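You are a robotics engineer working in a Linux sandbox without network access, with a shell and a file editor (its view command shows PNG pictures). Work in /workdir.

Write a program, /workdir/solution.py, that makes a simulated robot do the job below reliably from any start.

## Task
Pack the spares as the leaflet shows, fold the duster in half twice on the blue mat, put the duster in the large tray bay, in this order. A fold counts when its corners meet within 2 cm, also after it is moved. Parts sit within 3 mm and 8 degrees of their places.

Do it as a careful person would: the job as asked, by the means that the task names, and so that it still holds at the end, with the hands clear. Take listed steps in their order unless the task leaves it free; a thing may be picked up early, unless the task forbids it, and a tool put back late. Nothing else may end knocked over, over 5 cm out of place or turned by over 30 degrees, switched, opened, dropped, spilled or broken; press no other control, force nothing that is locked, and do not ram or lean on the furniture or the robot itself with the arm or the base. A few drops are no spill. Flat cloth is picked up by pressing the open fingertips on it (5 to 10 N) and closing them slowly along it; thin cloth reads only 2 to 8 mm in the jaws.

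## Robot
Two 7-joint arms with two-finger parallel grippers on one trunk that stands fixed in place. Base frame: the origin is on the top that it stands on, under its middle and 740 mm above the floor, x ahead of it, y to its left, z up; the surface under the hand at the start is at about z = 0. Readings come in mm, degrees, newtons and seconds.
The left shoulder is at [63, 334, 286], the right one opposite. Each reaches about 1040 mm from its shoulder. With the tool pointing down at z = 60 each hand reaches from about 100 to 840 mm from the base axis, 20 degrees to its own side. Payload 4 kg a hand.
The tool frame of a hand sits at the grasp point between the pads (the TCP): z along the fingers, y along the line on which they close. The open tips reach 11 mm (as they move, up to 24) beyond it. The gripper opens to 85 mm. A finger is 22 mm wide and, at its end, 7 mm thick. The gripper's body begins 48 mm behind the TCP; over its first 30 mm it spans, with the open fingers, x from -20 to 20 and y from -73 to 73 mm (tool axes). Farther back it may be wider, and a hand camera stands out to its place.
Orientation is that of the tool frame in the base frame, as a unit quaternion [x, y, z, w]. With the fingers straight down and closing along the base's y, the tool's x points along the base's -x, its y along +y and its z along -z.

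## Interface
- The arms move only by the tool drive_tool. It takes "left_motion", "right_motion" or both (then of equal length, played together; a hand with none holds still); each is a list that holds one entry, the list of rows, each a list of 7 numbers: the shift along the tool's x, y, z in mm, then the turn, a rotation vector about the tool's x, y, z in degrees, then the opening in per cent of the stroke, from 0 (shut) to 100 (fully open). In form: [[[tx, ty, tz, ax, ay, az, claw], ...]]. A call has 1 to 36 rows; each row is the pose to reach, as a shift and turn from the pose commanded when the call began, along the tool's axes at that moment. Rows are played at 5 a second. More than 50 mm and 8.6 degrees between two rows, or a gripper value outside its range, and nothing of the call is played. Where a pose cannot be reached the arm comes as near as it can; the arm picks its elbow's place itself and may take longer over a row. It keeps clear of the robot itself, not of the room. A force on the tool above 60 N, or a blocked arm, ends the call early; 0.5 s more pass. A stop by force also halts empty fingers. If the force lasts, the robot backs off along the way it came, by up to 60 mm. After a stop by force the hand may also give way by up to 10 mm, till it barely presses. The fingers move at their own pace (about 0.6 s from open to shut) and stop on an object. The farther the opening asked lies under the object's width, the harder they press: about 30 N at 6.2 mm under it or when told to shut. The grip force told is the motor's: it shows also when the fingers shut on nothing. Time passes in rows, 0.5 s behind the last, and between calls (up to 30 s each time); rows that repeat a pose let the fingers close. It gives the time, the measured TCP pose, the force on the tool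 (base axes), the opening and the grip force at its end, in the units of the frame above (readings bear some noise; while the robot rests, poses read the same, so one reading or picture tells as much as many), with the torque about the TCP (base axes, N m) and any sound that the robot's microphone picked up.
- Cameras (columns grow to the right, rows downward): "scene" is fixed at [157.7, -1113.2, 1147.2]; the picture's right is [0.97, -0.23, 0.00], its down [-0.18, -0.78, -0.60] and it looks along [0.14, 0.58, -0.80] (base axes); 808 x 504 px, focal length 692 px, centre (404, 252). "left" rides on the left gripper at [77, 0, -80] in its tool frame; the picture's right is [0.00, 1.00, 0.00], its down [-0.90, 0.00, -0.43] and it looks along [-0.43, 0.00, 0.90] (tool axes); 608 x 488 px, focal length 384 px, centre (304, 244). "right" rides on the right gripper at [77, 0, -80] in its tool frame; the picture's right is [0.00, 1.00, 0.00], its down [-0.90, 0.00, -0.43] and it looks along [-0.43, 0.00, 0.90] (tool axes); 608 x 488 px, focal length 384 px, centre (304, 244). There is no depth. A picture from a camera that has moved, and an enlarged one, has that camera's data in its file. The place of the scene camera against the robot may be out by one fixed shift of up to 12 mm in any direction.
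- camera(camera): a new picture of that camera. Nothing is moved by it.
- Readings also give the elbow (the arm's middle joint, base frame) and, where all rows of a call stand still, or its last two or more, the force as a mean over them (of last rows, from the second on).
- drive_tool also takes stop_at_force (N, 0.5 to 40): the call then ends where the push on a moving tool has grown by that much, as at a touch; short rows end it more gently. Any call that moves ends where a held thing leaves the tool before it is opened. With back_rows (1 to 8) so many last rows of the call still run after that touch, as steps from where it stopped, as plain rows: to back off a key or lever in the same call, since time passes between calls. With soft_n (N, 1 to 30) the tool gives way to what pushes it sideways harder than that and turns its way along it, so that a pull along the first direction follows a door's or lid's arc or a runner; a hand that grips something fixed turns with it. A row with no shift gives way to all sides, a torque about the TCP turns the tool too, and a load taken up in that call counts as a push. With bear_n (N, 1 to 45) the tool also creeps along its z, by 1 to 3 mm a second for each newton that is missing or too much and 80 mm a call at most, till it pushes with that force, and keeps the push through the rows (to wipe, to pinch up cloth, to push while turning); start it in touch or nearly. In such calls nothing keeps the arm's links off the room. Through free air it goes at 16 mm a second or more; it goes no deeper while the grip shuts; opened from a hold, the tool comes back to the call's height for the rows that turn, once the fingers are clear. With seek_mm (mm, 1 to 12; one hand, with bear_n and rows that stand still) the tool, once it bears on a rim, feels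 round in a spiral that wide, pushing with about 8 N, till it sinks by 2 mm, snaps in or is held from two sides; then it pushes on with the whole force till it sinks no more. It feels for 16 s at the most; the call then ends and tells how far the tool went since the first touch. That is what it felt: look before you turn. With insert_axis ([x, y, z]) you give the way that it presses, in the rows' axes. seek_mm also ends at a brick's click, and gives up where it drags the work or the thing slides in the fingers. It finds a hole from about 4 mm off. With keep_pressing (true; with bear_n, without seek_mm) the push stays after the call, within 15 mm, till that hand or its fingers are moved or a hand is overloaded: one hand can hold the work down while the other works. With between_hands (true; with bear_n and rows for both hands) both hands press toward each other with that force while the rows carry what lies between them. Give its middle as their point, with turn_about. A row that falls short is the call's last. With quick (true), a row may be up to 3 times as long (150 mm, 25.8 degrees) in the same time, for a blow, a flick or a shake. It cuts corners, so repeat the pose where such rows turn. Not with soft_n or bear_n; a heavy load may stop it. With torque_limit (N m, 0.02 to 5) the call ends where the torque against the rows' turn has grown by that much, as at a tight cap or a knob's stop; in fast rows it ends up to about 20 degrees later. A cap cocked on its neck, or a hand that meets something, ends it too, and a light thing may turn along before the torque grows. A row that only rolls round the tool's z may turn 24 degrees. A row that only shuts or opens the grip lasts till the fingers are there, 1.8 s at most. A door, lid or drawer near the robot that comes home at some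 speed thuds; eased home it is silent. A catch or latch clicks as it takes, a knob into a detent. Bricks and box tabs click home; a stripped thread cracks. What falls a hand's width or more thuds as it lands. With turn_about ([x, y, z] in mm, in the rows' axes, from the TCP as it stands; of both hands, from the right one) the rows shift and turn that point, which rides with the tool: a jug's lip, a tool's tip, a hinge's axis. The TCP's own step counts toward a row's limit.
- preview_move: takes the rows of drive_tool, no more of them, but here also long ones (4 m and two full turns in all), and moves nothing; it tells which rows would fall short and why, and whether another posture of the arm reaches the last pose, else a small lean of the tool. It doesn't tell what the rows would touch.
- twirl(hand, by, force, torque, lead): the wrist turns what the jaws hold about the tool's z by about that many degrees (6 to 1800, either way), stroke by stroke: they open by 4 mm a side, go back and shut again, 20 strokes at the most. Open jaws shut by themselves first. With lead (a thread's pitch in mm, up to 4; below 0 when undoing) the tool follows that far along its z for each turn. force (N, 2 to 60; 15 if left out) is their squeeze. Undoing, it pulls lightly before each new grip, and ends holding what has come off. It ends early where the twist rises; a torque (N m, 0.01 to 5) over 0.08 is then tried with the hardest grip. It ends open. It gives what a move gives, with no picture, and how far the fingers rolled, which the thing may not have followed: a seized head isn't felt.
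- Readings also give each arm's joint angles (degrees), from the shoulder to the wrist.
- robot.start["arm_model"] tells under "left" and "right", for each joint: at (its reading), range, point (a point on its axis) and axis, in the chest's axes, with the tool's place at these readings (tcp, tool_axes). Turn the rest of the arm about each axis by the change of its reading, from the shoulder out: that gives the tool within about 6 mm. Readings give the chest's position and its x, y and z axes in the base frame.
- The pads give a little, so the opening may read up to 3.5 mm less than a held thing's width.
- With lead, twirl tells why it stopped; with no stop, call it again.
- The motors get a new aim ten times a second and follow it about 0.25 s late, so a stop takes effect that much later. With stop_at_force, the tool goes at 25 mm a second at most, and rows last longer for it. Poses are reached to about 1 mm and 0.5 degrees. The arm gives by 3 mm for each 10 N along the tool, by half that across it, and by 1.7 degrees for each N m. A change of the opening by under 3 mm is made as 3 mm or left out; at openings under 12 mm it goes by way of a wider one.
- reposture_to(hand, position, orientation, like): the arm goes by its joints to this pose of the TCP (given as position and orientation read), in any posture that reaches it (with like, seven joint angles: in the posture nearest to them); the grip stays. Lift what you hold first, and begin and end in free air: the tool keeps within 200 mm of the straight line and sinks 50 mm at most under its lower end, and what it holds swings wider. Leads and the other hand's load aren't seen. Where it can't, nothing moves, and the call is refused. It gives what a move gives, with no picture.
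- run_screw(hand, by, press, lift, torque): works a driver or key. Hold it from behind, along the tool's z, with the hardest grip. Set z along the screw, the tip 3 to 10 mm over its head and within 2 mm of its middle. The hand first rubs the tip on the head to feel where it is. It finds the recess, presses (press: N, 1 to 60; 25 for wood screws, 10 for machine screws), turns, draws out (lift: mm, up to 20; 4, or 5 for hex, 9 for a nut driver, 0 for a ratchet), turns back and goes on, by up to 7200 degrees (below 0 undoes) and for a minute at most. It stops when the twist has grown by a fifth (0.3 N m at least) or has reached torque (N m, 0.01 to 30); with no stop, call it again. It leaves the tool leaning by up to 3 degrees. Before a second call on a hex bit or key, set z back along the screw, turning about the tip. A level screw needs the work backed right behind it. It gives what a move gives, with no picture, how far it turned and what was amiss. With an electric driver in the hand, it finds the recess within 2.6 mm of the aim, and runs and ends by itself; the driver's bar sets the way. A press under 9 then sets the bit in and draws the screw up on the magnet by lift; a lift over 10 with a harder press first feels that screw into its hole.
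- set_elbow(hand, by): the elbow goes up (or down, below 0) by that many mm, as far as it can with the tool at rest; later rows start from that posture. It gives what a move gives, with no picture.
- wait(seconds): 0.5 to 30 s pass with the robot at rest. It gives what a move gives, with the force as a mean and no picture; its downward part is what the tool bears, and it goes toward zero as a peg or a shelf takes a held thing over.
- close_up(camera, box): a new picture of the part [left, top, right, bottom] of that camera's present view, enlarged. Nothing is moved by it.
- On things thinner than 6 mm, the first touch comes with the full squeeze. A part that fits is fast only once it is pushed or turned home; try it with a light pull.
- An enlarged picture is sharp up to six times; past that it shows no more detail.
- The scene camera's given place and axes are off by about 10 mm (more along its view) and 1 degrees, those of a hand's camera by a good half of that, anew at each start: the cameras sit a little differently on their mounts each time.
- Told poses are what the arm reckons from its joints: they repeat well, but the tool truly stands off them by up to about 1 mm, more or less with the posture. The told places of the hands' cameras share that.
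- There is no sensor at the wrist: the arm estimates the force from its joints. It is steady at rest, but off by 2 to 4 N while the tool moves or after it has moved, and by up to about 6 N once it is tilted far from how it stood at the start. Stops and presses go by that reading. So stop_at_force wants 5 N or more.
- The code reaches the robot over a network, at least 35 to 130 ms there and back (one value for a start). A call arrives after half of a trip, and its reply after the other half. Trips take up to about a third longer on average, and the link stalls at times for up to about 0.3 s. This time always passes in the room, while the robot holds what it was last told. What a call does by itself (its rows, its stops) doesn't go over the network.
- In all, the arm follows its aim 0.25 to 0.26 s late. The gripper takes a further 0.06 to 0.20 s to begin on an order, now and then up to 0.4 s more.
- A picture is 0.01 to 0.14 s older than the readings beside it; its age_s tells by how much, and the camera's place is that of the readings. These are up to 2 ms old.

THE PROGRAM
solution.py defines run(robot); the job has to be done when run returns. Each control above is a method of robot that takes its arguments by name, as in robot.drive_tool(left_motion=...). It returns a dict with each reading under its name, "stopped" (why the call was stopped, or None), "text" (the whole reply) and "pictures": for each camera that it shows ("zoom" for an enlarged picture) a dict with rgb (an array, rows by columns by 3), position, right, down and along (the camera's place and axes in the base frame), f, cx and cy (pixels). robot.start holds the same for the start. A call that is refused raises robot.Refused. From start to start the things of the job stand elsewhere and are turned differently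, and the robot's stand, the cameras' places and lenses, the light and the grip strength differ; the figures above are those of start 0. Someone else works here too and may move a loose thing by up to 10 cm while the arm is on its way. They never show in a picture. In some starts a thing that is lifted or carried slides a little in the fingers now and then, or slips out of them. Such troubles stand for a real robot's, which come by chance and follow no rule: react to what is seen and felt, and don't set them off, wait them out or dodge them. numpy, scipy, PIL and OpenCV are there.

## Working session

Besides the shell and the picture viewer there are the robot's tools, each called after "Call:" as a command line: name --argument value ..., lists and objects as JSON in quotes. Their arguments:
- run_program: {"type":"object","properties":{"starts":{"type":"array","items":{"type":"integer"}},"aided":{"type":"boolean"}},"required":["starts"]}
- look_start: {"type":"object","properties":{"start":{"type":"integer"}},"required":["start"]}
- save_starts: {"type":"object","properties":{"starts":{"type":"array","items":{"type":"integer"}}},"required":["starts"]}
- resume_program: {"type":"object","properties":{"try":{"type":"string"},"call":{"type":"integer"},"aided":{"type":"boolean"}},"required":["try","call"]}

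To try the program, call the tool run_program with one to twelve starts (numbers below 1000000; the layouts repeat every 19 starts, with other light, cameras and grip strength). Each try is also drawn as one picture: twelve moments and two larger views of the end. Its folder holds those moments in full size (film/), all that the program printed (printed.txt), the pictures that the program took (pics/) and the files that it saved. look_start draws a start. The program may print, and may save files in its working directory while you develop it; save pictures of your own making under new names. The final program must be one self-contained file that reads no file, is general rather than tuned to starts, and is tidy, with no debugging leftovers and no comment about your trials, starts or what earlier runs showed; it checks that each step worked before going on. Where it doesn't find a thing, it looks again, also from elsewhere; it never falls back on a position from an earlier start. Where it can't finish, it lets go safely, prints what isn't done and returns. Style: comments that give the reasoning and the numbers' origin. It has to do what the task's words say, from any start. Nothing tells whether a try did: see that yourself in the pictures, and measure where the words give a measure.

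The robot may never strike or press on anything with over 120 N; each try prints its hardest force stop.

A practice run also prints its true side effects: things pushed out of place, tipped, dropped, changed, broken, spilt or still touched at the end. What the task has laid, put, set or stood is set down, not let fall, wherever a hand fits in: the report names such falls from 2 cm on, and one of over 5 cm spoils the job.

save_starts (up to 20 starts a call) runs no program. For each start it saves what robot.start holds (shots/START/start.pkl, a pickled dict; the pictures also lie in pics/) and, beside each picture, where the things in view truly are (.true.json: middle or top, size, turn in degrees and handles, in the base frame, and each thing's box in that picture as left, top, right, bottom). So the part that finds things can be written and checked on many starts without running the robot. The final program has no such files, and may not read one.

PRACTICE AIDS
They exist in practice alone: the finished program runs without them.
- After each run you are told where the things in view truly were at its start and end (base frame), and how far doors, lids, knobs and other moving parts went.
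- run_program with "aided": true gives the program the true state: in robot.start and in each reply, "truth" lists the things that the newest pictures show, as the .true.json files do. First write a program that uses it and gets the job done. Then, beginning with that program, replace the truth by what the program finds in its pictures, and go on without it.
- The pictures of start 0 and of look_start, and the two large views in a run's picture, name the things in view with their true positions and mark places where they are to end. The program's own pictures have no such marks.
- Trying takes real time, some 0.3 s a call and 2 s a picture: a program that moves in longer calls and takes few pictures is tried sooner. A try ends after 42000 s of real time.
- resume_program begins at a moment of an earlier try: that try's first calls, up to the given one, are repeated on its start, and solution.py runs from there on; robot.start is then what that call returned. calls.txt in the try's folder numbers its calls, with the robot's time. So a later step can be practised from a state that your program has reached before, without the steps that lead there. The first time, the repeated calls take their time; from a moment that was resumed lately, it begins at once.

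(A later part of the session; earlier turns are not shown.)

```bash
cd /workdir; sed -n 420,670p dev/src/g_fold.py
```

```text
        flap = 40.5 if mat.local(hem)[:, 1].max() < MAT_HALF + 16 else 54.0 if mat.local(hem)[:, 1].max() < MAT_HALF + 32 else 67.5
        sides = {"right": 1, "left": -1}
        grips = {hand: self.reach(hand, end - P["inset"] * side * along + flap * inward, yaw, PINCH) for end, (hand, side) in zip(hem, sides.items())}
        arms.go(**self.ready())
        if not self.pinch(grips):
            return self.let_go(*HANDS)
        us = self.stations(arms.aim, P["inset"] + 12)
        drop = DUSTER - flap - PINCH / 2   # what hangs below the fingertips
        arms.go(20.0, **self.raising(arms.aim, us, drop + 35))
        self.track(us, [(200, drop + 30)])
        self.track(us, [(197 - back * drop, z * drop) for back, z in ((0, 0.99), (0.23, 0.94), (0.54, 0.8), (0.855, 0.555), (1, 0.37))] + [(75, 77)], 12.0)
        under = due = np.array([mat(us[hand] + P["inset"] * side, OPEN_HEM, CLOTH_TOP) for hand, side in sides.items()])
        outlines = [Outline(self.bench.look(hand), CLOTH_TOP) for hand in sides]
        if sound := self.holding(*HANDS) and all(outline.area for outline in outlines):
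            seen, short = map(np.array, zip(*(outline.corner_by(place, side * mat.u, mat.v) for outline, place, side in zip(outlines, due, (1, -1)))))
            under = seen if abs(seen - due).max() < 35 else due
            sound = under is seen and short.max() < 13 and abs(np.linalg.norm(seen[0] - seen[1]) - DUSTER - 4) < 16
            log("  lower", *mat.local(seen), short, flap, sound, snap=1)
        shift = (mat.local(under)[:, 0].sum() - sum(us.values())) / 2

        def poses(path):   # by how far the outer finger is from its last place, its height, the gap, and the inner finger's lift
            return {hand: [astride(mat(us[hand] + shift + P["taut"] * side, v - flap - P["short"] + PINCH / 2 + 7 + ahead, MAT_TOP + 2 * LAYER + z),
                                   -mat.v, self.yaw, gap, above) for ahead, z, gap, above in path]
                    for (hand, side), (_, v) in zip(sides.items(), mat.local(under))}
        # Going too far and back spreads the flap outward. The jaws open before they press, as held cloth sticks out of them stiffly.
        over = flap - 18.5 - PINCH
        arms.go(10.0, **poses([(-58, 51, 0, 0), (over + 2, 31, 0, 0), (over + 2, 17, 0, 0), (-38, 9, 0, 0), (-43, 8, 0, 0)]))
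        # The outer finger draws the pinch open. Then it holds the flap, and the inner one sweeps the slack into the fold.
        arms.play(poses([(-31, z, 14, 0) for z in (8, 8, 3)] + [(gap - PINCH, -1, gap, 0) for gap in (14, 14, 22, 30, 38, PINCH, PINCH)]
                        + [(0, -2, gap, P["float"]) for gap in (PINCH, PINCH, 52, 59, 66, 73, 80, STROKE, STROKE)]))
        arms.go(15.0, **poses([(0, 30, STROKE, 0), (0, 110, STROKE, 0)]))
        log("  laid", snap=1)
        if sound or P["anyway"]:
            self.crease(under, flap + P["short"] - 3)
            return under

    def crease(self, hem, flap):
        """Pat down the ridge that the pinch has left `flap` from this hem, and iron the fold so that the halves stay put."""
        along = unit(hem[0] - hem[1])
        inward = np.cross(along, UP)
        self.pat(hem[0] + flap * inward - 14 * along, hem[1] + flap * inward + 14 * along, 7, 2)
        for t in (0.93, 0.12, 0.68, 0.4):
            self.smooth(t * hem[0] + (1 - t) * hem[1] + (DUSTER / 2 - 78) * inward, inward, 2, P["iron"])

    def take_edge(self, hand, edge, inward, yaw, layers, draw=0.0, depths=(61, 74), ease=0):
        """Take all layers at an edge, where a pinch would gather only the top one. One finger presses on them and
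        draws the top layer inward by `draw`. Then the other comes down on the mat and shoves the edge up to the
        first. Gives how far from the edge they are held, or None."""
        arms, high = self.arms, LAYER * layers

        def pose(inner, gap, level, z):   # the hand rolls so that the outer finger is on that level
            tips = at_height(edge, MAT_TOP + (high + level) / 2 + z) + (inner - max(gap, 8) / 2) * inward
            return Pose.of_tips(tips, yaw, np.degrees((high - level) / (max(gap, 14) + 7)) * inward, gap)
        # The outer finger starts 10 mm off the edge, and is 20 thick at the height of the tray's rim.
        room = -TRAY_HALF[0] - self.bench.tray.local(edge)[0] - 34
        if room < 0:
            return None
        draw = min(draw, room)
        self.bench.park(OTHER[hand])
        for depth in depths:   # enough for the layers to arch up between the fingers
            wide = depth + 10
            down = [pose(depth - draw, wide, 5 * (draw > 0), z) for z in (60, 10, 3, -1, -1)]
            shut = [pose(depth, gap, 0, -1.8) for gap in (wide, *closing(wide))]
            if not arms.can({hand: [down[0], down[-1], shut[-1]]}):
                log("  no take")
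                return None
            arms.go(**{hand: down[0]})
            arms.go(8.0, **{hand: down[1:]})
            if draw > 0:
                arms.go(4.0, **{hand: [pose(depth, wide, 5, -1)] * 2})
            if ease:
                arms.play({hand: [p for p in shut if p.gap >= ease + 3] + [pose(depth, ease, 0, -1.8)] * 2}, bear_n=10)
                log("  arched", snap=1)
                arms.play({hand: [pose(depth - P["mix"] * (ease - max(gap, 8)), gap, 0, z) for gap, z in
                                  ((ease, 1), (ease, 3), (ease - 4, 4), ((ease + 9) / 2, 5), (13, 5), (0, 5), (0, 5), (0, 5))]})
            else:
                arms.play({hand: shut}, bear_n=10)
            arms.go(3.0, **{hand: [arms.aim[hand].but(gap=0.0).shifted(4 * UP)] * 5})
            log("  taken", depth, draw, arms.width(hand), snap=1)
            # The top layer alone, doubled, reads 2 mm. A kink that stands across the jaws keeps them from the inner layers.
            if 2.2 < arms.width(hand) < (P["jam"] if depth < depths[-1] else 99):
                return depth
            arms.go(**{hand: [pose(depth, gap, 0, 0) for gap in (14, 25, 40, 55, wide)]})
            arms.lift(110, hand)
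            draw = 0.0
        return None

    def fold_twice(self, outline, quad, shift):
        """Turn the right end over onto the left one like a page. The top layer's corners lie `shift` to the
        right of the bottom one's. False if it wasn't got hold of."""
        arms, share = self.arms, 0.63   # held nearer the open side, which would otherwise trail behind
        start, end = quad[:2] + (1 - share) * DUSTER / 2 * np.cross(unit(quad[0] - quad[1]), UP)
        along = unit(end - start)
        start, yaw = outline.edge(start, along), self.yaw - 90 + wrap(bearing(along) - self.yaw)
        if (depth := self.take_edge("left", start, along, yaw, 2, max(P["draw"] + share * shift, 0))) is None:
            return False
        held, hinge = arms.aim["left"].but(gap=0.0), at_height((start + end) / 2, 0)
        radius = (end - start) @ along / 2 - depth + P["radius"]
        # The fingers lean over with the page as far as the trunk lets them, so that the hem flops outward when they open.
        for lean in (35, 20, 5):
            arc = [Pose.of_tips(hinge - radius * np.cos(np.pi * t) * along + (8 + 10 * t + 0.8 * radius * np.sin(np.pi * t)) * UP,
                                yaw, -lean * t * along, 0.0) for t in np.linspace(0, 1, 9)[2:]]
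            out = arc[-1].but(lean=-lean / 2 * along, gap=24.0)
            away = [out.shifted(45 * along + 2 * UP), out.shifted(50 * along + 60 * UP)]
            if arms.can({"left": [arc[-1].but(gap=24.0), *away]}):
                break
        arms.go(8.0, left=[held.shifted(3 * along + 15 * UP), held.shifted(18 * along + 40 * UP)])
        arms.go(12.0, left=arc)
        arms.jaws(2, left=24.0)
        arms.go(6.0, left=away)
        log("  turned", lean, snap=1)
        for t in (0.62, 0.88):
            self.smooth(t * quad[1] + (1 - t) * quad[2] - (92 if depth < 70 else 118) * along, along, 4, 5.0)
        return True

    def measure(self, hand, place, height, length):
        """Outline and corners of the folded duster, the open right and left ones first; no corners unless it
        is half its width by this length."""
        self.bench.park(OTHER[hand])
        outline = self.view_of(hand, place, height)
        if not outline.area:
            return outline, None
        quad = outline.quad(self.mat.yaw)
        log(" measure", lengths(quad), *outline.misfit(quad), outline.whole, snap=1)
        return outline, quad if np.all(abs(lengths(quad) - (length, DUSTER / 2 + 3) * 2) < P["slack"]) else None

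    def apart(self, hand, place):
        """How far the corners of the twice folded duster are from meeting, as far as they show."""
        quad = self.measure(hand, place, 330, DUSTER / 2 + 3)[1]
        if quad is None:
            return np.inf
        top, other = self.corner(hand, quad, 1)
        self.sure = [top]
        log(" APART", hand, np.linalg.norm(top - other), np.linalg.norm((top - quad[1])[:2]), snap=1)
        return max(np.linalg.norm((top - p)[:2]) for p in (other, quad[1]))

    def match_page(self, quad):
        """The turned page is laid a little short, since it can be pulled but not pushed. Pull its corner onto the quad's."""
        along = unit(quad[1] - quad[0])
        for _ in range(2):
            top = self.corner("left", quad, 1)[0]
            miss = at_height(quad[1] + P["lead"] * along - top, 0)
            if np.linalg.norm(miss) < 7 or miss @ along < 0:
                break
            if miss @ along > 32:
                self.sweep_out(0.9 * quad[1] + 0.1 * quad[2], along, miss @ along / 2, 4)
            else:
                self.draw(top - 38 * outward(quad, 1), miss, 4)
                log("  drawn", self.mat.local(miss + self.mat.centre), snap=1)

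    def fold(self):
        """Spread it and fold it twice. Gives how far its corners are from meeting."""
        under = self.fold_once(self.spread()[:2])
        self.sure = []
        if under is None:
            return np.inf
        along = unit(under[0] - under[1])
        for _ in range(3):
            outline, quad = self.measure("left", under.mean(axis=0) - DUSTER / 4 * self.mat.v, 500, DUSTER)
            if quad is None:
                break
            tops = np.array([self.corner("left", quad, k)[0] for k in (0, 1)])
            log(" HALF", *np.linalg.norm((tops - under)[:, :2], axis=1))
            if np.linalg.norm((tops - under)[:, :2], axis=1).max() > P["half"]:
                break
            quad[:2] = (quad[:2] + under) / 2
            if self.fold_twice(outline, quad, 0):
                self.match_page(quad)
                return self.apart("left", (quad[1] + quad[2]) / 2 + DUSTER / 4 * along)
        return np.inf

    # ---- putting away

    def stow(self):
        """Take it by the second fold, which leaves its corners untouched, and lay it in the bay.
        False if it wasn't got hold of."""
        arms, tray, share = self.arms, self.bench.tray, P["share"]
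        for _ in range(2):
            outline, quad = self.measure("left", self.mat(-45, 110), 330, DUSTER / 2 + 3)
            if quad is None:
                return False
            ahead = unit(quad[0] + quad[3] - quad[1] - quad[2])
            edge = outline.edge(share * quad[0] + (1 - share) * quad[3], -ahead)
            if depth := self.take_edge("right", edge, -ahead, 135 + wrap(bearing(ahead) - 45), 4, 0, (P['depth'],), P['ease']):
                break
        else:
            return False

        def pose(place, z, way, lean=20, gap=0.0):   # the fingers point back to the cloth that trails from them
            return Pose.of_tips(at_height(place, z), 135 + wrap(bearing(way) - 45), -lean * way, gap)
        start = edge - (depth - 4) * ahead
        if P["hang"]:
            arms.go(10.0, right=[pose(start + d * ahead, z, ahead, lean) for d, z, lean in ((2, 20, 12), (-8, 55, 20), (-8, 125, 20))])
            arms.go(20.0, right=pose(tray(-55, -64), 125, tray.u))
            log("  gate", arms.width("right"), snap=1)
            path = ((-52, 88, 20), (-25, 60, 20), (10, 32, 20), (45, 12, 15))
        else:
            gate = tray(-175, -35)
            way = unit(at_height(gate - start - 25 * ahead, 0))
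            arms.go(10.0, right=[pose(start + 3 * ahead, 18, ahead, 15), pose(start + 25 * ahead, 40, unit(ahead + way))])
            arms.go(15.0, right=[pose(start + 25 * ahead + 50 * way, 45, way), pose(gate - 30 * way, 50, way), pose(gate, 60, unit(way + tray.u))])
            log("  gate", arms.width("right"), snap=1)
            path = ((-110, 62, 20), (-50, 56, 20), (0, 32, 20), (45, 12, 15))
        arms.go(12.0, right=[pose(tray(u, -64), z, tray.u, lean) for u, z, lean in path])
        log("  landed", arms.width("right"), snap=1)
        arms.jaws(3, right=40.0)
        arms.lift(120, "right")
        log("  opened", snap=1)
        self.pat(tray(25, -64), tray(60, -64), 3, 6)
        return True

    def touch_up(self):
        """Carrying draws the top layer back. Pull it out again. Gives how far the corners are from meeting."""
        middle = self.bench.tray(*BAY_CENTRE)
        for _ in range(2):
            if (quad := self.measure("right", middle, 330, DUSTER / 2 + 3)[1]) is None:
                break
            top, other = self.corner("right", quad, 1)
            if (other - top) @ outward(quad, 1) < 0 or np.linalg.norm(other - top) < 10:
                break
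            self.draw(top - 38 * outward(quad, 1), 0.8 * (other - top), 5)
            log("  drawn", self.mat.local(other - top + self.mat.centre), snap=1)
        return self.apart("right", middle)

    def in_bay(self):
        """Whether all of it lies within the bay's walls."""
        tray = self.bench.tray
        outline = self.view_of("right", tray(*BAY_CENTRE), 330)
        return outline.area > 0 and np.all(abs(tray.local(outline.points) - BAY_CENTRE) < BAY_HALF)


def astride(pin, way, yaw, gap, above):
    """The pose with the outside of one fingertip at `pin`, and the other finger along `way`, that far `above` it."""
    lean = np.arcsin(above / (gap + 7))
    return Pose.of_tips(pin + (gap / 2 + 7) * (np.cos(lean) * way + np.sin(lean) * UP), yaw, np.degrees(lean) * way, gap)


def closing(wide):
    """Openings for a slow pinch. Under 12 mm each step would go by way of a wider one, so the last stretch is one step."""
    return [wide, wide, wide, *np.arange(wide - 4, 12.5, -4), 0, 0, 0]


ROUNDS = 14
LIMITS = (16, 25)
P = dict(anyway=0, iron=2.0, float=4, mix=0.5, lead=0, half=45, inset=32, taut=3, over=22, flap=40.5, back=-10, short=7, jam=9, natural=0.6, radius=7, draw=14, share=0.5, hang=0, slack=18, depth=61, ease=27)
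```

```bash
cd /workdir; grep -n "def fold_once" -A75 dev/src_ctx15/g_fold.py; echo ==========; grep -n "def fold_once" -A48 dev/src_ctx11/g_fold.py
```

```text
408:    def fold_once(self, quad):
409-        """Lift it by its midline, so that both halves hang equally long, and lay them toward the far side."""
410-        left, right = (quad[1] + quad[2]) / 2, (quad[0] + quad[3]) / 2
411-        along = unit(right - left)
412-        yaw = 135 + wrap(bearing(along) + 45)
413-        grips = {"left": self.reach("left", left + 35 * along, yaw, PINCH), "right": self.reach("right", right - 35 * along, yaw, PINCH)}
414-        self.arms.go(**self.ready())
415-        if self.pinch(grips):
416-            us = self.stations(self.arms.aim, 18)
417-            self.arms.go(15.0, **self.raising(self.arms.aim, us, 166))
418-            self.track(us, [(-45, 166)])
419-            # The hems are swept along the mat before they bear weight, so that none of them is left curled ahead.
420-            self.track(us, [(-38, 130), (15, 120), (55, 98), (115, 48), (150, 24), (170, 14)], 12.0)
421-            log("  held", self.arms.width("left"), self.arms.width("right"))
422-        self.let_go(*HANDS, gap=34.0)
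423-
424-    def take_edge(self, hand, edge, inward, yaw, layers, draw=0.0, depths=(61, 74), ease=0):
425-        """Take all layers at an edge, where a pinch would gather only the top one. One finger presses on them and
426-        draws the top layer inward by `draw`. Then the other comes down on the mat and shoves the edge up to the
427-        first. Gives how far from the edge they are held, or None."""
428-        arms, high = self.arms, LAYER * layers
429-
430-        def pose(inner, gap, level, z):   # the hand rolls so that the outer finger is on that level
431-            tips = at_height(edge, MAT_TOP + (high + level) / 2 + z) + (inner - max(gap, 8) / 2) * inward
432-            return Pose.of_tips(tips, yaw, np.degrees((high - level) / (max(gap, 14) + 7)) * inward, gap)
433-        self.bench.park(OTHER[hand])
434-        for depth in depths:   # enough for the layers to arch up between the fingers
435-            wide = depth + 10
436-            down = [pose(depth - draw, wide, 5 * (draw > 0), z) for z in (60, 10, 3, -1, -1)]
437-            shut = [pose(depth, gap, 0, -1.8) for gap in (wide, *closing(wide))]
438-            if not arms.can({hand: [down[0], down[-1], shut[-1]]}):
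439-                log("  no take")
440-                return None
441-            arms.go(**{hand: down[0]})
442-            arms.go(8.0, **{hand: down[1:]})
443-            if draw > 0:
444-                arms.go(4.0, **{hand: [pose(depth, wide, 5, -1)] * 2})
445-            if ease:
446-                arms.play({hand: [p for p in shut if p.gap >= ease + 3] + [pose(depth, ease, 0, -1.8)] * 2}, bear_n=10)
447-                log("  arched", snap=1)
448-                arms.play({hand: [pose(depth - ease + max(gap, 8), gap, 0, z) for gap, z in
449-                                  ((ease, 1), (ease, 3), (ease - 4, 4), ((ease + 9) / 2, 5), (13, 5), (0, 5), (0, 5), (0, 5))]})
450-            else:
451-                arms.play({hand: shut}, bear_n=10)
452-            arms.go(3.0, **{hand: [arms.aim[hand].but(gap=0.0).shifted(4 * UP)] * 5})
453-            log("  taken", depth, draw, arms.width(hand), snap=1)
454-            # The top layer alone, doubled, reads 2 mm. A kink that stands across the jaws keeps them from the inner layers.
455-            if 2.2 < arms.width(hand) < (7.5 if depth < depths[-1] else 99):
456-                return depth
457-            arms.play({hand: [pose(depth, gap, 0, 0) for gap in (14, 25, 40, 55, wide)]})
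458-            arms.lift(110, hand)
459-            draw = 0.0
460-        return None
461-
462-    def fold_twice(self, outline, quad, shift):
463-        """Turn the right end over onto the left one like a page. The top layer's corners lie `shift` to the
464-        right of the bottom one's. False if it wasn't got hold of."""
465-        arms, share = self.arms, 0.66   # held nearer the open side, which would otherwise trail behind
466-        start, end = (share * hem + (1 - share) * fold for hem, fold in ((quad[0], quad[3]), (quad[1], quad[2])))
467-        along = unit(end - start)
468-        start, yaw = outline.edge(start, along), self.yaw - 90 + wrap(bearing(along) - self.yaw)
469-        if (depth := self.take_edge("left", start, along, yaw, 2, max(P["draw"] + share * shift, 0))) is None:
470-            return False
471-        held, hinge = arms.aim["left"].but(gap=0.0), at_height((start + end) / 2, 0)
472-        radius = (end - start) @ along / 2 - depth + P["radius"]
473-        # The fingers lean over with the page as far as the trunk lets them, so that the hem flops outward when they open.
474-        for lean in (35, 20, 5):
475-            arc = [Pose.of_tips(hinge - radius * np.cos(np.pi * t) * along + (8 + 10 * t + 0.8 * radius * np.sin(np.pi * t)) * UP,
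476-                                yaw, -lean * t * along, 0.0) for t in np.linspace(0, 1, 9)[2:]]
477-            out = arc[-1].but(lean=-lean / 2 * along, gap=24.0)
478-            away = [out.shifted(45 * along + 2 * UP), out.shifted(50 * along + 60 * UP)]
479-            if arms.can({"left": [arc[-1].but(gap=24.0), *away]}):
480-                break
481-        arms.go(8.0, left=[held.shifted(3 * along + 15 * UP), held.shifted(18 * along + 40 * UP)])
482-        arms.go(12.0, left=arc)
483-        arms.jaws(2, left=24.0)
==========
387:    def fold_once(self, quad):
388-        """Lift it by its midline, so that both halves hang equally long, and lay them toward the near side."""
389-        left, right = (quad[1] + quad[2]) / 2, (quad[0] + quad[3]) / 2
390-        along = unit(right - left)
391-        yaw, off = 135 + wrap(bearing(along) + 45), P["bias"] * np.cross(UP, along)
392-        grips = {"left": self.reach("left", left + 35 * along + off, yaw, PINCH), "right": self.reach("right", right - 35 * along + off, yaw, PINCH)}
393-        self.arms.go(**self.ready())
394-        if self.pinch(grips):
395-            us = self.stations(self.arms.aim, 28)
396-            self.arms.go(15.0, **self.raising(self.arms.aim, us, 166))
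397-            self.track(us, [(205, 166)])
398-            self.track(us, [(190, 136), (153, 101), (115, 61), (75, 26), (35, 12)], 12.0)
399-            log("  held", self.arms.width("left"), self.arms.width("right"))
400-        self.let_go(*HANDS, gap=34.0)
401-
402-    def shove(self, hand, hem, inward, yaw, layers, depth):
403-        """Take all layers at a hem and raise them a little; False, with the hand clear, if one stayed
404-        behind. A pinch would gather only the top layer. Here one finger stands on the cloth, `depth` from
405-        the hem, and the other on the mat, and that one shoves the hems up to the first. The hand rolls as
406-        it shuts, so that both stay down on their two levels."""
407-        arms, step = self.arms, LAYER * layers
408-
409-        def poses(depth, wide):
410-            return [Pose.of_tips(at_height(hem, MAT_TOP + step / 2) + (depth - max(gap, 8) / 2) * inward, 135 + wrap(yaw - 135),
411-                                 np.degrees(step / (max(gap, P["level"][layers]) + 7)) * inward, gap) for gap in closing(wide)]
412-        rows = poses(depth, depth + 8)
413-        self.bench.park(OTHER[hand])
414-        if not arms.can({hand: [rows[0].shifted(60 * UP), rows[0], rows[-1]]}):
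415-            log("  no shove")
416-            return 0
417-        arms.go(**{hand: rows[0].shifted(60 * UP)})
418-        arms.go(15.0, **{hand: rows[0].shifted(12 * UP)})
419-        arms.touch(hand, 21)
420-        sunk = (arms.aim[hand].place - rows[0].place)[2] * UP
421-        for more in (9, 7, 0):
422-            arms.play({hand: [pose.shifted(sunk) for pose in rows]}, bear_n=12)
423-            shut, w = arms.aim[hand].but(gap=0.0), arms.width(hand)
424-            arms.go(3.0, **{hand: [shut.shifted(4 * UP)] * 3})
425-            log("  shoved", depth, sunk[2], w, arms.width(hand))
426-            # Jaws that stay wider than the doubled layers are propped open by a kink and grip only that.
427-            # A little more cloth between them tips it over.
428-            if arms.width(hand) < P["jam"][layers] or not more:
429-                break
430-            depth += more
431-            rows = poses(depth, more + 14)
432-            arms.go(3.0, **{hand: [rows[0].shifted(sunk + 4 * UP), rows[0].shifted(sunk)]})
433-        arms.go(8.0, **{hand: [shut.shifted(3 * inward + 15 * UP), shut.shifted(20 * inward + 45 * UP)]})
434-        view, bare = self.bench.look(hand), Frame(hem + 12 * inward, bearing(inward))
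435-        behind = view.plan(view.colour("orange"), bare, CLOTH_TOP, 4, 1.0).mean()
```

```bash
cd /workdir; cat dev/src/f_outline.py dev/src/z_run.py; cat dev/st.py; cat dev/build.sh
```

```text
# --------------------------------------------------------------------------- the duster's shape

class Corner:
    """A tip of the silhouette: where it is, the ways its two edges run, the angle between them, and
    how like a square corner of one flat layer it is (0 to 1). A place on a hem may stand in for the
    corner that lies `short` mm farther on."""

    def __init__(self, place, edges, angle, clean, short=0.0):
        self.place, self.edges, self.angle, self.clean, self.short = place, edges, angle, clean, short


class Outline:
    """The duster's silhouette on the level z: `points` in the base frame, anticlockwise, a millimetre apart."""
    HALF = 400

    def __init__(self, view, z):
        self.view, self.frame = view, Frame(view.place, 0)
        cover = np.uint8(self.plan(view.colour("orange"), z) > 0.5)
        blobs = cv2.findContours(cv2.morphologyEx(cover, cv2.MORPH_OPEN, np.ones((3, 3), np.uint8)),
                                 cv2.RETR_EXTERNAL, cv2.CHAIN_APPROX_NONE)[0]
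        blob = max(blobs, key=cv2.contourArea, default=None)
        self.area = 0.0 if blob is None else cv2.contourArea(blob)
        if self.area < 3500:   # the oil dropper has its colour too, but even a tight wad is larger
            self.area = 0.0
            return
        self.mask = cv2.drawContours(np.zeros_like(cover), [blob], 0, 1, -1) > 0
        ring = blob[:, 0, ::-1] - float(self.HALF)
        ring = ring if cv2.contourArea(np.float32(ring), oriented=True) > 0 else ring[::-1]
        ring = ndimage.gaussian_filter1d(ring, 1.2, axis=0, mode="wrap")
        run = np.r_[0, np.cumsum(np.linalg.norm(np.diff(ring, axis=0), axis=1))]
        self.points = self.frame(*(np.interp(np.arange(run[-1]), run, x) for x in ring.T), z)
        self.middle = self.frame(*(np.argwhere(self.mask).mean(axis=0) - self.HALF), z)
        x, y = view.project(self.points).T
        # Shut fingers reach up to row 310 in the middle of the picture, their knuckles to row 420.
        self.whole = bool(np.all((abs(x - 304) < 298) & (y > 5) & (y < np.clip(250 + abs(x - 304), 304, 410))))
        # Where the cloth slopes, its nap shines pale; the edge of a layer casts a shadow.
        depth, light = (cv2.GaussianBlur(self.plan(image, z), (0, 0), 1.5) for image in (view.rg - view.bg, view.light))
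        self.flat = self.mask & (depth > np.percentile(depth[self.mask], 85) - 0.22) & (np.hypot(*np.gradient(light)) < 0.02)

    def plan(self, image, z):
        return self.view.plan(image, self.frame, z, self.HALF, 1.0)

    def likeness(self, place, inward, angle, radius):
        """How well the cloth round `place` agrees with a flat wedge of that angle: overlap over union."""
        u, v = np.mgrid[-radius:radius + 1, -radius:radius + 1]
        near = np.hypot(u, v) < radius
        wedge = near & (abs(wrap(bearing((u, v)) - inward)) < angle / 2)
        a, b = np.round(self.frame.local(place)).astype(int) + self.HALF
        mask, flat = (np.pad(m, radius)[a:a + len(u), b:b + len(u)] for m in (self.mask, self.flat))
        return (flat & wedge).sum() / (mask & near | wedge).sum()

    def corners(self):
        ahead, back = (np.roll(self.points, k, axis=0) - self.points for k in (-26, 26))
        angles = (bearing(back.T) - bearing(ahead.T)) % 360
        found = []
        for i in np.flatnonzero((angles == ndimage.minimum_filter1d(angles, 41, mode="wrap")) & (angles < 135)):
            ring = np.roll(self.points, -i, axis=0)
            found.append(Corner(ring[0], [unit(ring[40 * k] - ring[6 * k]) for k in (1, -1)], angles[i],
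                                self.likeness(ring[0], bearing(ahead[i]) + angles[i] / 2, 90, 50)))
        return found

    def pairs(self):
        """Places that two hands might take: any two tips, or a clean corner and a place far along its hem.
        The corner at that hem's end is often doubled over, and only falls open if it is left free."""
        corners = self.corners()
        pairs = [(a, b) for a in corners for b in corners if a is not b]
        for corner in (c for c in corners if c.clean > 0.6):
            ring = np.roll(self.points, -np.linalg.norm(self.points - corner.place, axis=1).argmin(), axis=0)
            for k in (1, -1):
                end, held = ring[240 * k % len(ring)], ring[220 * k % len(ring)]
                if np.linalg.norm(end - corner.place) > 232 and self.straight(corner.place, end):
                    back = unit(ring[190 * k] - end)
                    stand_in = Corner(end, [back], 180, self.likeness(held, bearing(back) - 90 * k, 180, 32), DUSTER - 240)
                    pairs += [(corner, stand_in), (stand_in, corner)]
        return pairs

    def farthest(self, way):
        return self.points[np.argmax(self.points @ way)]

    def straight(self, a, b):
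        """Whether the silhouette runs straight from a to b."""
        along = a + np.linspace(0.1, 0.9, 17)[:, None] * (b - a)
        return np.linalg.norm(along[:, None] - self.points, axis=2).min(axis=1).max() < 12

    def edge(self, near, inward):
        """The place by `near` where a finger that comes along `inward` meets the silhouette."""
        way = Frame(near, bearing(inward))
        x, y = way.local(self.points).T
        met = x[(abs(y) < 11) & (abs(x) < 45)]
        return way(np.median(met) if len(met) else 0.0, 0, near[2])

    def corner_by(self, guess, *outward):
        """Where the two hems meet that face these ways near `guess`, and how far the cloth falls short of that place."""
        x, y = ((self.points - guess) @ way for way in outward)
        tip = np.argmax(x + y - 1000 * ((np.hypot(x, y) > 80) | (y < -40)))
        x, y = x - x[tip], y - y[tip]
        hems = [np.median(np.r_[a[(abs(b + 45) < 20) & (abs(a) < 30)], 0]) for a, b in ((x, y), (y, x))]
        return self.points[tip] + np.dot(hems, outward), np.hypot(x - hems[0], y - hems[1]).min()

    def quad(self, yaw):
        """Corners of the four straight lines that fit it best, anticlockwise from the one nearest to yaw + 45."""
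        centre, _, turn = cv2.minAreaRect(np.float32(self.points[:, :2]))
        lines = []
        for k in range(4):
            side = Frame(centre, yaw + wrap(turn - yaw, 90) + 90 * k)
            x, y = side.local(self.points).T
            on = self.points[(x > 0.5 * x.max()) & (abs(y) < 0.75 * abs(y).max()), :2]
            dx, dy, x0, y0 = cv2.fitLine(np.float32(on), cv2.DIST_L1, 0, 0.01, 0.001).ravel()
            lines.append((dy, -dx, dx * y0 - dy * x0))
        meets = np.cross(lines, np.roll(lines, -1, axis=0))
        return np.c_[meets[:, :2] / meets[:, 2:], np.full(4, self.points[0, 2])]

    def misfit(self, quad):
        """How far each corner of the quad is from the silhouette, and the silhouette at worst from its sides."""
        sides = np.float32(quad[:, :2])
        return (np.linalg.norm(quad[:, None] - self.points, axis=2).min(axis=1),
                max(abs(cv2.pointPolygonTest(sides, (float(x), float(y)), True)) for x, y, _ in self.points[::3]))


def layers_at(view, frame):
    """Of a stack that fills the quarter u, v < 0 of `frame`: the corner of its top layer, and the corner
    that shows farthest from it, each as (u, v). The edge of a layer shows on the next one as a thin dark line."""
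    half, step = 70, 0.5
    blobs, _ = ndimage.label(view.plan(view.colour("orange"), frame, frame.centre[2] + 7, half, step) > 0.5)
    cover = np.uint8(blobs == np.bincount(blobs.ravel(), blobs.ravel() > 0).argmax())   # not the amber spares beside it
    inner = np.float32(cv2.erode(cover, np.ones((7, 7), np.uint8)))
    light = view.plan(view.light + view.rg / 2, frame, frame.centre[2] + 7, half, step) * inner
    wide, fine = (cv2.GaussianBlur(light, (0, 0), s) / (cv2.GaussianBlur(inner, (0, 0), s) + 1e-6) for s in (5, 1))
    # Averaged along either hem, the line has no gaps where the layers touch, and the grain is down to 0.005.
    lines = np.max([ndimage.gaussian_filter((wide - fine) * inner, blur) for blur in ((9, 0), (0, 9))], axis=0)
    marks, _ = ndimage.label(lines > 0.019, np.ones((3, 3)))
    spans = np.array([0] + [np.hypot(a.stop - a.start, b.stop - b.start) * step for a, b in ndimage.find_objects(marks)])
    free = (cover > 0) & (spans[marks] < 18)
    # Rays from well inside end where the top layer does.
    ways, reach = np.array([heading(a)[:2] for a in np.arange(0, 91)]), np.arange(0, 100, step)
    cells = (-48 + ways[:, None] * reach[:, None] + half) / step
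    ends = ndimage.median_filter(reach[ndimage.map_coordinates(free, cells.T, order=0).argmin(axis=0)], 5)
    rim = -48 + ways * ends[:, None]
    cloth = np.argwhere(cover) * step - half
    top, tips = rim[rim.sum(axis=1).argmax()], cloth[(cloth @ [[1, 1, 0.4], [0.4, 1, 1]]).argmax(axis=0)]
    return top, tips[np.linalg.norm(tips - top, axis=1).argmax()]


def lengths(quad):
    """Of a quad's sides: far, left, near, right."""
    return np.linalg.norm(quad - np.roll(quad, -1, axis=0), axis=1)


def outward(quad, k):
    """The way that halves a quad's corner."""
    return unit(unit(quad[k] - quad[k ^ 1]) + unit(quad[k] - quad[3 - k]))


# --------------------------------------------------------------------------- the job

def log(*words, show=False, snap=0, once=0):
    pass


def fold_and_stow(bench, packer):
    """Begin again from the open duster until it lies in the bay with its corners together."""
    folder = Folder(bench)
    for limit in LIMITS:
        if folder.fold() < limit:
            if packer and not packer.sits(SPARES[-1]):
                packer.misplaced()   # finds the tray anew
            if folder.stow() and folder.in_bay() and folder.apart("right", bench.tray(*BAY_CENTRE)) < limit + 2:
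                return
        log(" REDO", round(bench.arms.now["time_s"]))
    raise Trouble("the duster does not lie in the bay with its corners together")


def clear_hands(bench):
    """Set down whatever a hand still holds, and take both out of the way."""
    arms = bench.arms
    for hand in HANDS:
        if arms.width(hand) > 1.0 and arms.now[hand + "_grip_force"] > 6:
            arms.touch(hand, max(arms.aim[hand].place[2] - 30, 1), 6)
            arms.jaws(3, **{hand: min(arms.width(hand) + 20, STROKE)})
        arms.lift(HOVER, hand)
    for hand in HANDS:
        bench.park(hand)


def run(robot):
    bench = Bench(robot)
    packer = Packer(bench)
    undone = "the spares are not packed, and the duster is not folded or put away"
    try:
        bench.get_bearings()
        packer.pack_all()
        undone = "the duster is not folded and put away"
        fold_and_stow(bench, packer)
        undone = "the spares are not all in place"
        if wrong := packer.misplaced():
            raise Trouble(f"the {wrong[0].name} has left its holder")
        print("Done: the spares are packed, and the folded duster lies in the bay.")
    except (Trouble, robot.Refused) as trouble:
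        print(f"Not done: {undone} ({trouble}).")
    clear_hands(bench)
"""dev: statistics harness for whole cloth runs (truth at each snap, corners listed top layer first)"""
import sys; sys.path.insert(0,'/workdir/dev')
from ex import *
ORD=[None]; B=[None]; SV0=[]; SIDES=['turned']
def corners(r=None):
    t=cl.TRUTH[0] if r is None else next((t for t in r.get('truth',[]) if t['name']=='duster'),None)
    return np.array(t['own_corners']) if t and 'own_corners' in t else None
def text(C):
    if C is None: return ''
    b=B[0]; C=C if ORD[0] is None else C[ORD[0]]
    return show(np.c_[b.mat.local(C),C[:,2]])
def snap(name,s):
    b=B[0]
    if isinstance(s,View):
        C=corners(); name=name.strip()
        if C is not None and ORD[0] is not None and name in('tip','corner') and cl.spread_of(C)<60:
            keep(s.plan(s.rgb,Frame(C.mean(0),b.mat.yaw+90),10,64,.4)[40:280,:320],f'{dv.start_no()}:{dv.CALLS[0]} {name} {cl.spread_of(C):.0f}')
        elif name=='raised': keep(s.rgb,f'{dv.start_no()}:{dv.CALLS[0]} {name}')
        return text(C)
    if name.strip() in('measure','APART','FLAT','lower'): return text(corners())
    if name.strip() in SIDES:
        if not SV0: SV0.append(View(b.robot.camera(camera='scene')['pictures']['scene']))
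        h='left' if name.strip() in('turned','taken') else 'right'
        x,y=SV0[0].project(at_height(b.arms.measured(h).place-40*b.mat.u,20)); r=b.robot.close_up(camera='scene',box=[int(x-80),int(y-60),int(x+80),int(y+60)])
        keep(r['pictures']['zoom']['rgb'],f'{dv.start_no()}:{dv.CALLS[0]} '+name); return text(corners(r))
    return text(corners(b.robot.camera(camera='scene'))) if cl.TRUTH[0] else ''
_fold_once=Folder.fold_once
def fold_once(s,hem,*a):
    C=corners(); quad=np.array([*hem,*(hem[::-1]+270*np.cross(unit(hem[0]-hem[1]),UP))])
    if C is not None: ORD[0]=[int(np.linalg.norm(C-quad[k],axis=1).argmin()) for k in(3,0,1,2)]
    dv.log(' FLAT',round(s.arms.now['time_s']),text(C)); pickle.dump(ORD[0],open('ord.pkl','wb'))
    return _fold_once(s,hem,*a)
import pickle
Folder.fold_once=fold_once
def attach(b,run=None):
    B[0]=b; dv.SNAP[0]=snap; dv.QUIET=True
    if run: ORD[0]=pickle.load(open(f'/workdir/runs/{run}/ord.pkl','rb')); pickle.dump(ORD[0],open('ord.pkl','wb'))
def whole(robot,pack=True,**p):
    """the real program, with logging"""
    main.P.update(p); init=main.Bench.__init__
    def hook(s,r): init(s,r); attach(s)
    main.Bench.__init__=hook
    if pack: return main.run(robot)
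    b=Bench(robot); b.get_bearings()
    try: main.fold_and_stow(b,None); print('done')
    except Trouble as t: print(t)


def once(robot,**p):
    """cloth only; fold 1 is repeated once if need be, and whatever comes of fold 2 is stowed"""
    main.P.update(p); main.ROUNDS=9; b=Bench(robot); attach(b); b.get_bearings(); F=Folder(b); turned=[]
    _m=F.fold_twice
    def m(*a): r=_m(*a); r and turned.append(1); return r
    F.fold_twice=m
    try:
        for k in range(p.get("tries",1)):
            d=F.fold()
            if turned: break
            dv.log(' REDO',round(b.arms.now['time_s']))
        else: return
        ok=F.stow(); dv.log(' STOWED',ok)
        if ok: F.touch_up()
    except Trouble as t: print(t)
_measure=Folder.measure
def measure(s,hand,place,height,length):
    o,q=_measure(s,hand,place,height,length)
    if length>200 and o.area: keep(o.view.plan(o.view.rgb,Frame(place,s.mat.yaw+90),8,160,1)[40:280],f'{dv.start_no()}:{dv.CALLS[0]} half')
    if hand=='right' and o.area: keep(o.view.rgb[:330,84:524],f'{dv.start_no()}:{dv.CALLS[0]} bay')
    return o,q
Folder.measure=measure
#!/bin/bash
cat /workdir/dev/src/*.py > /workdir/dev/main.py
```

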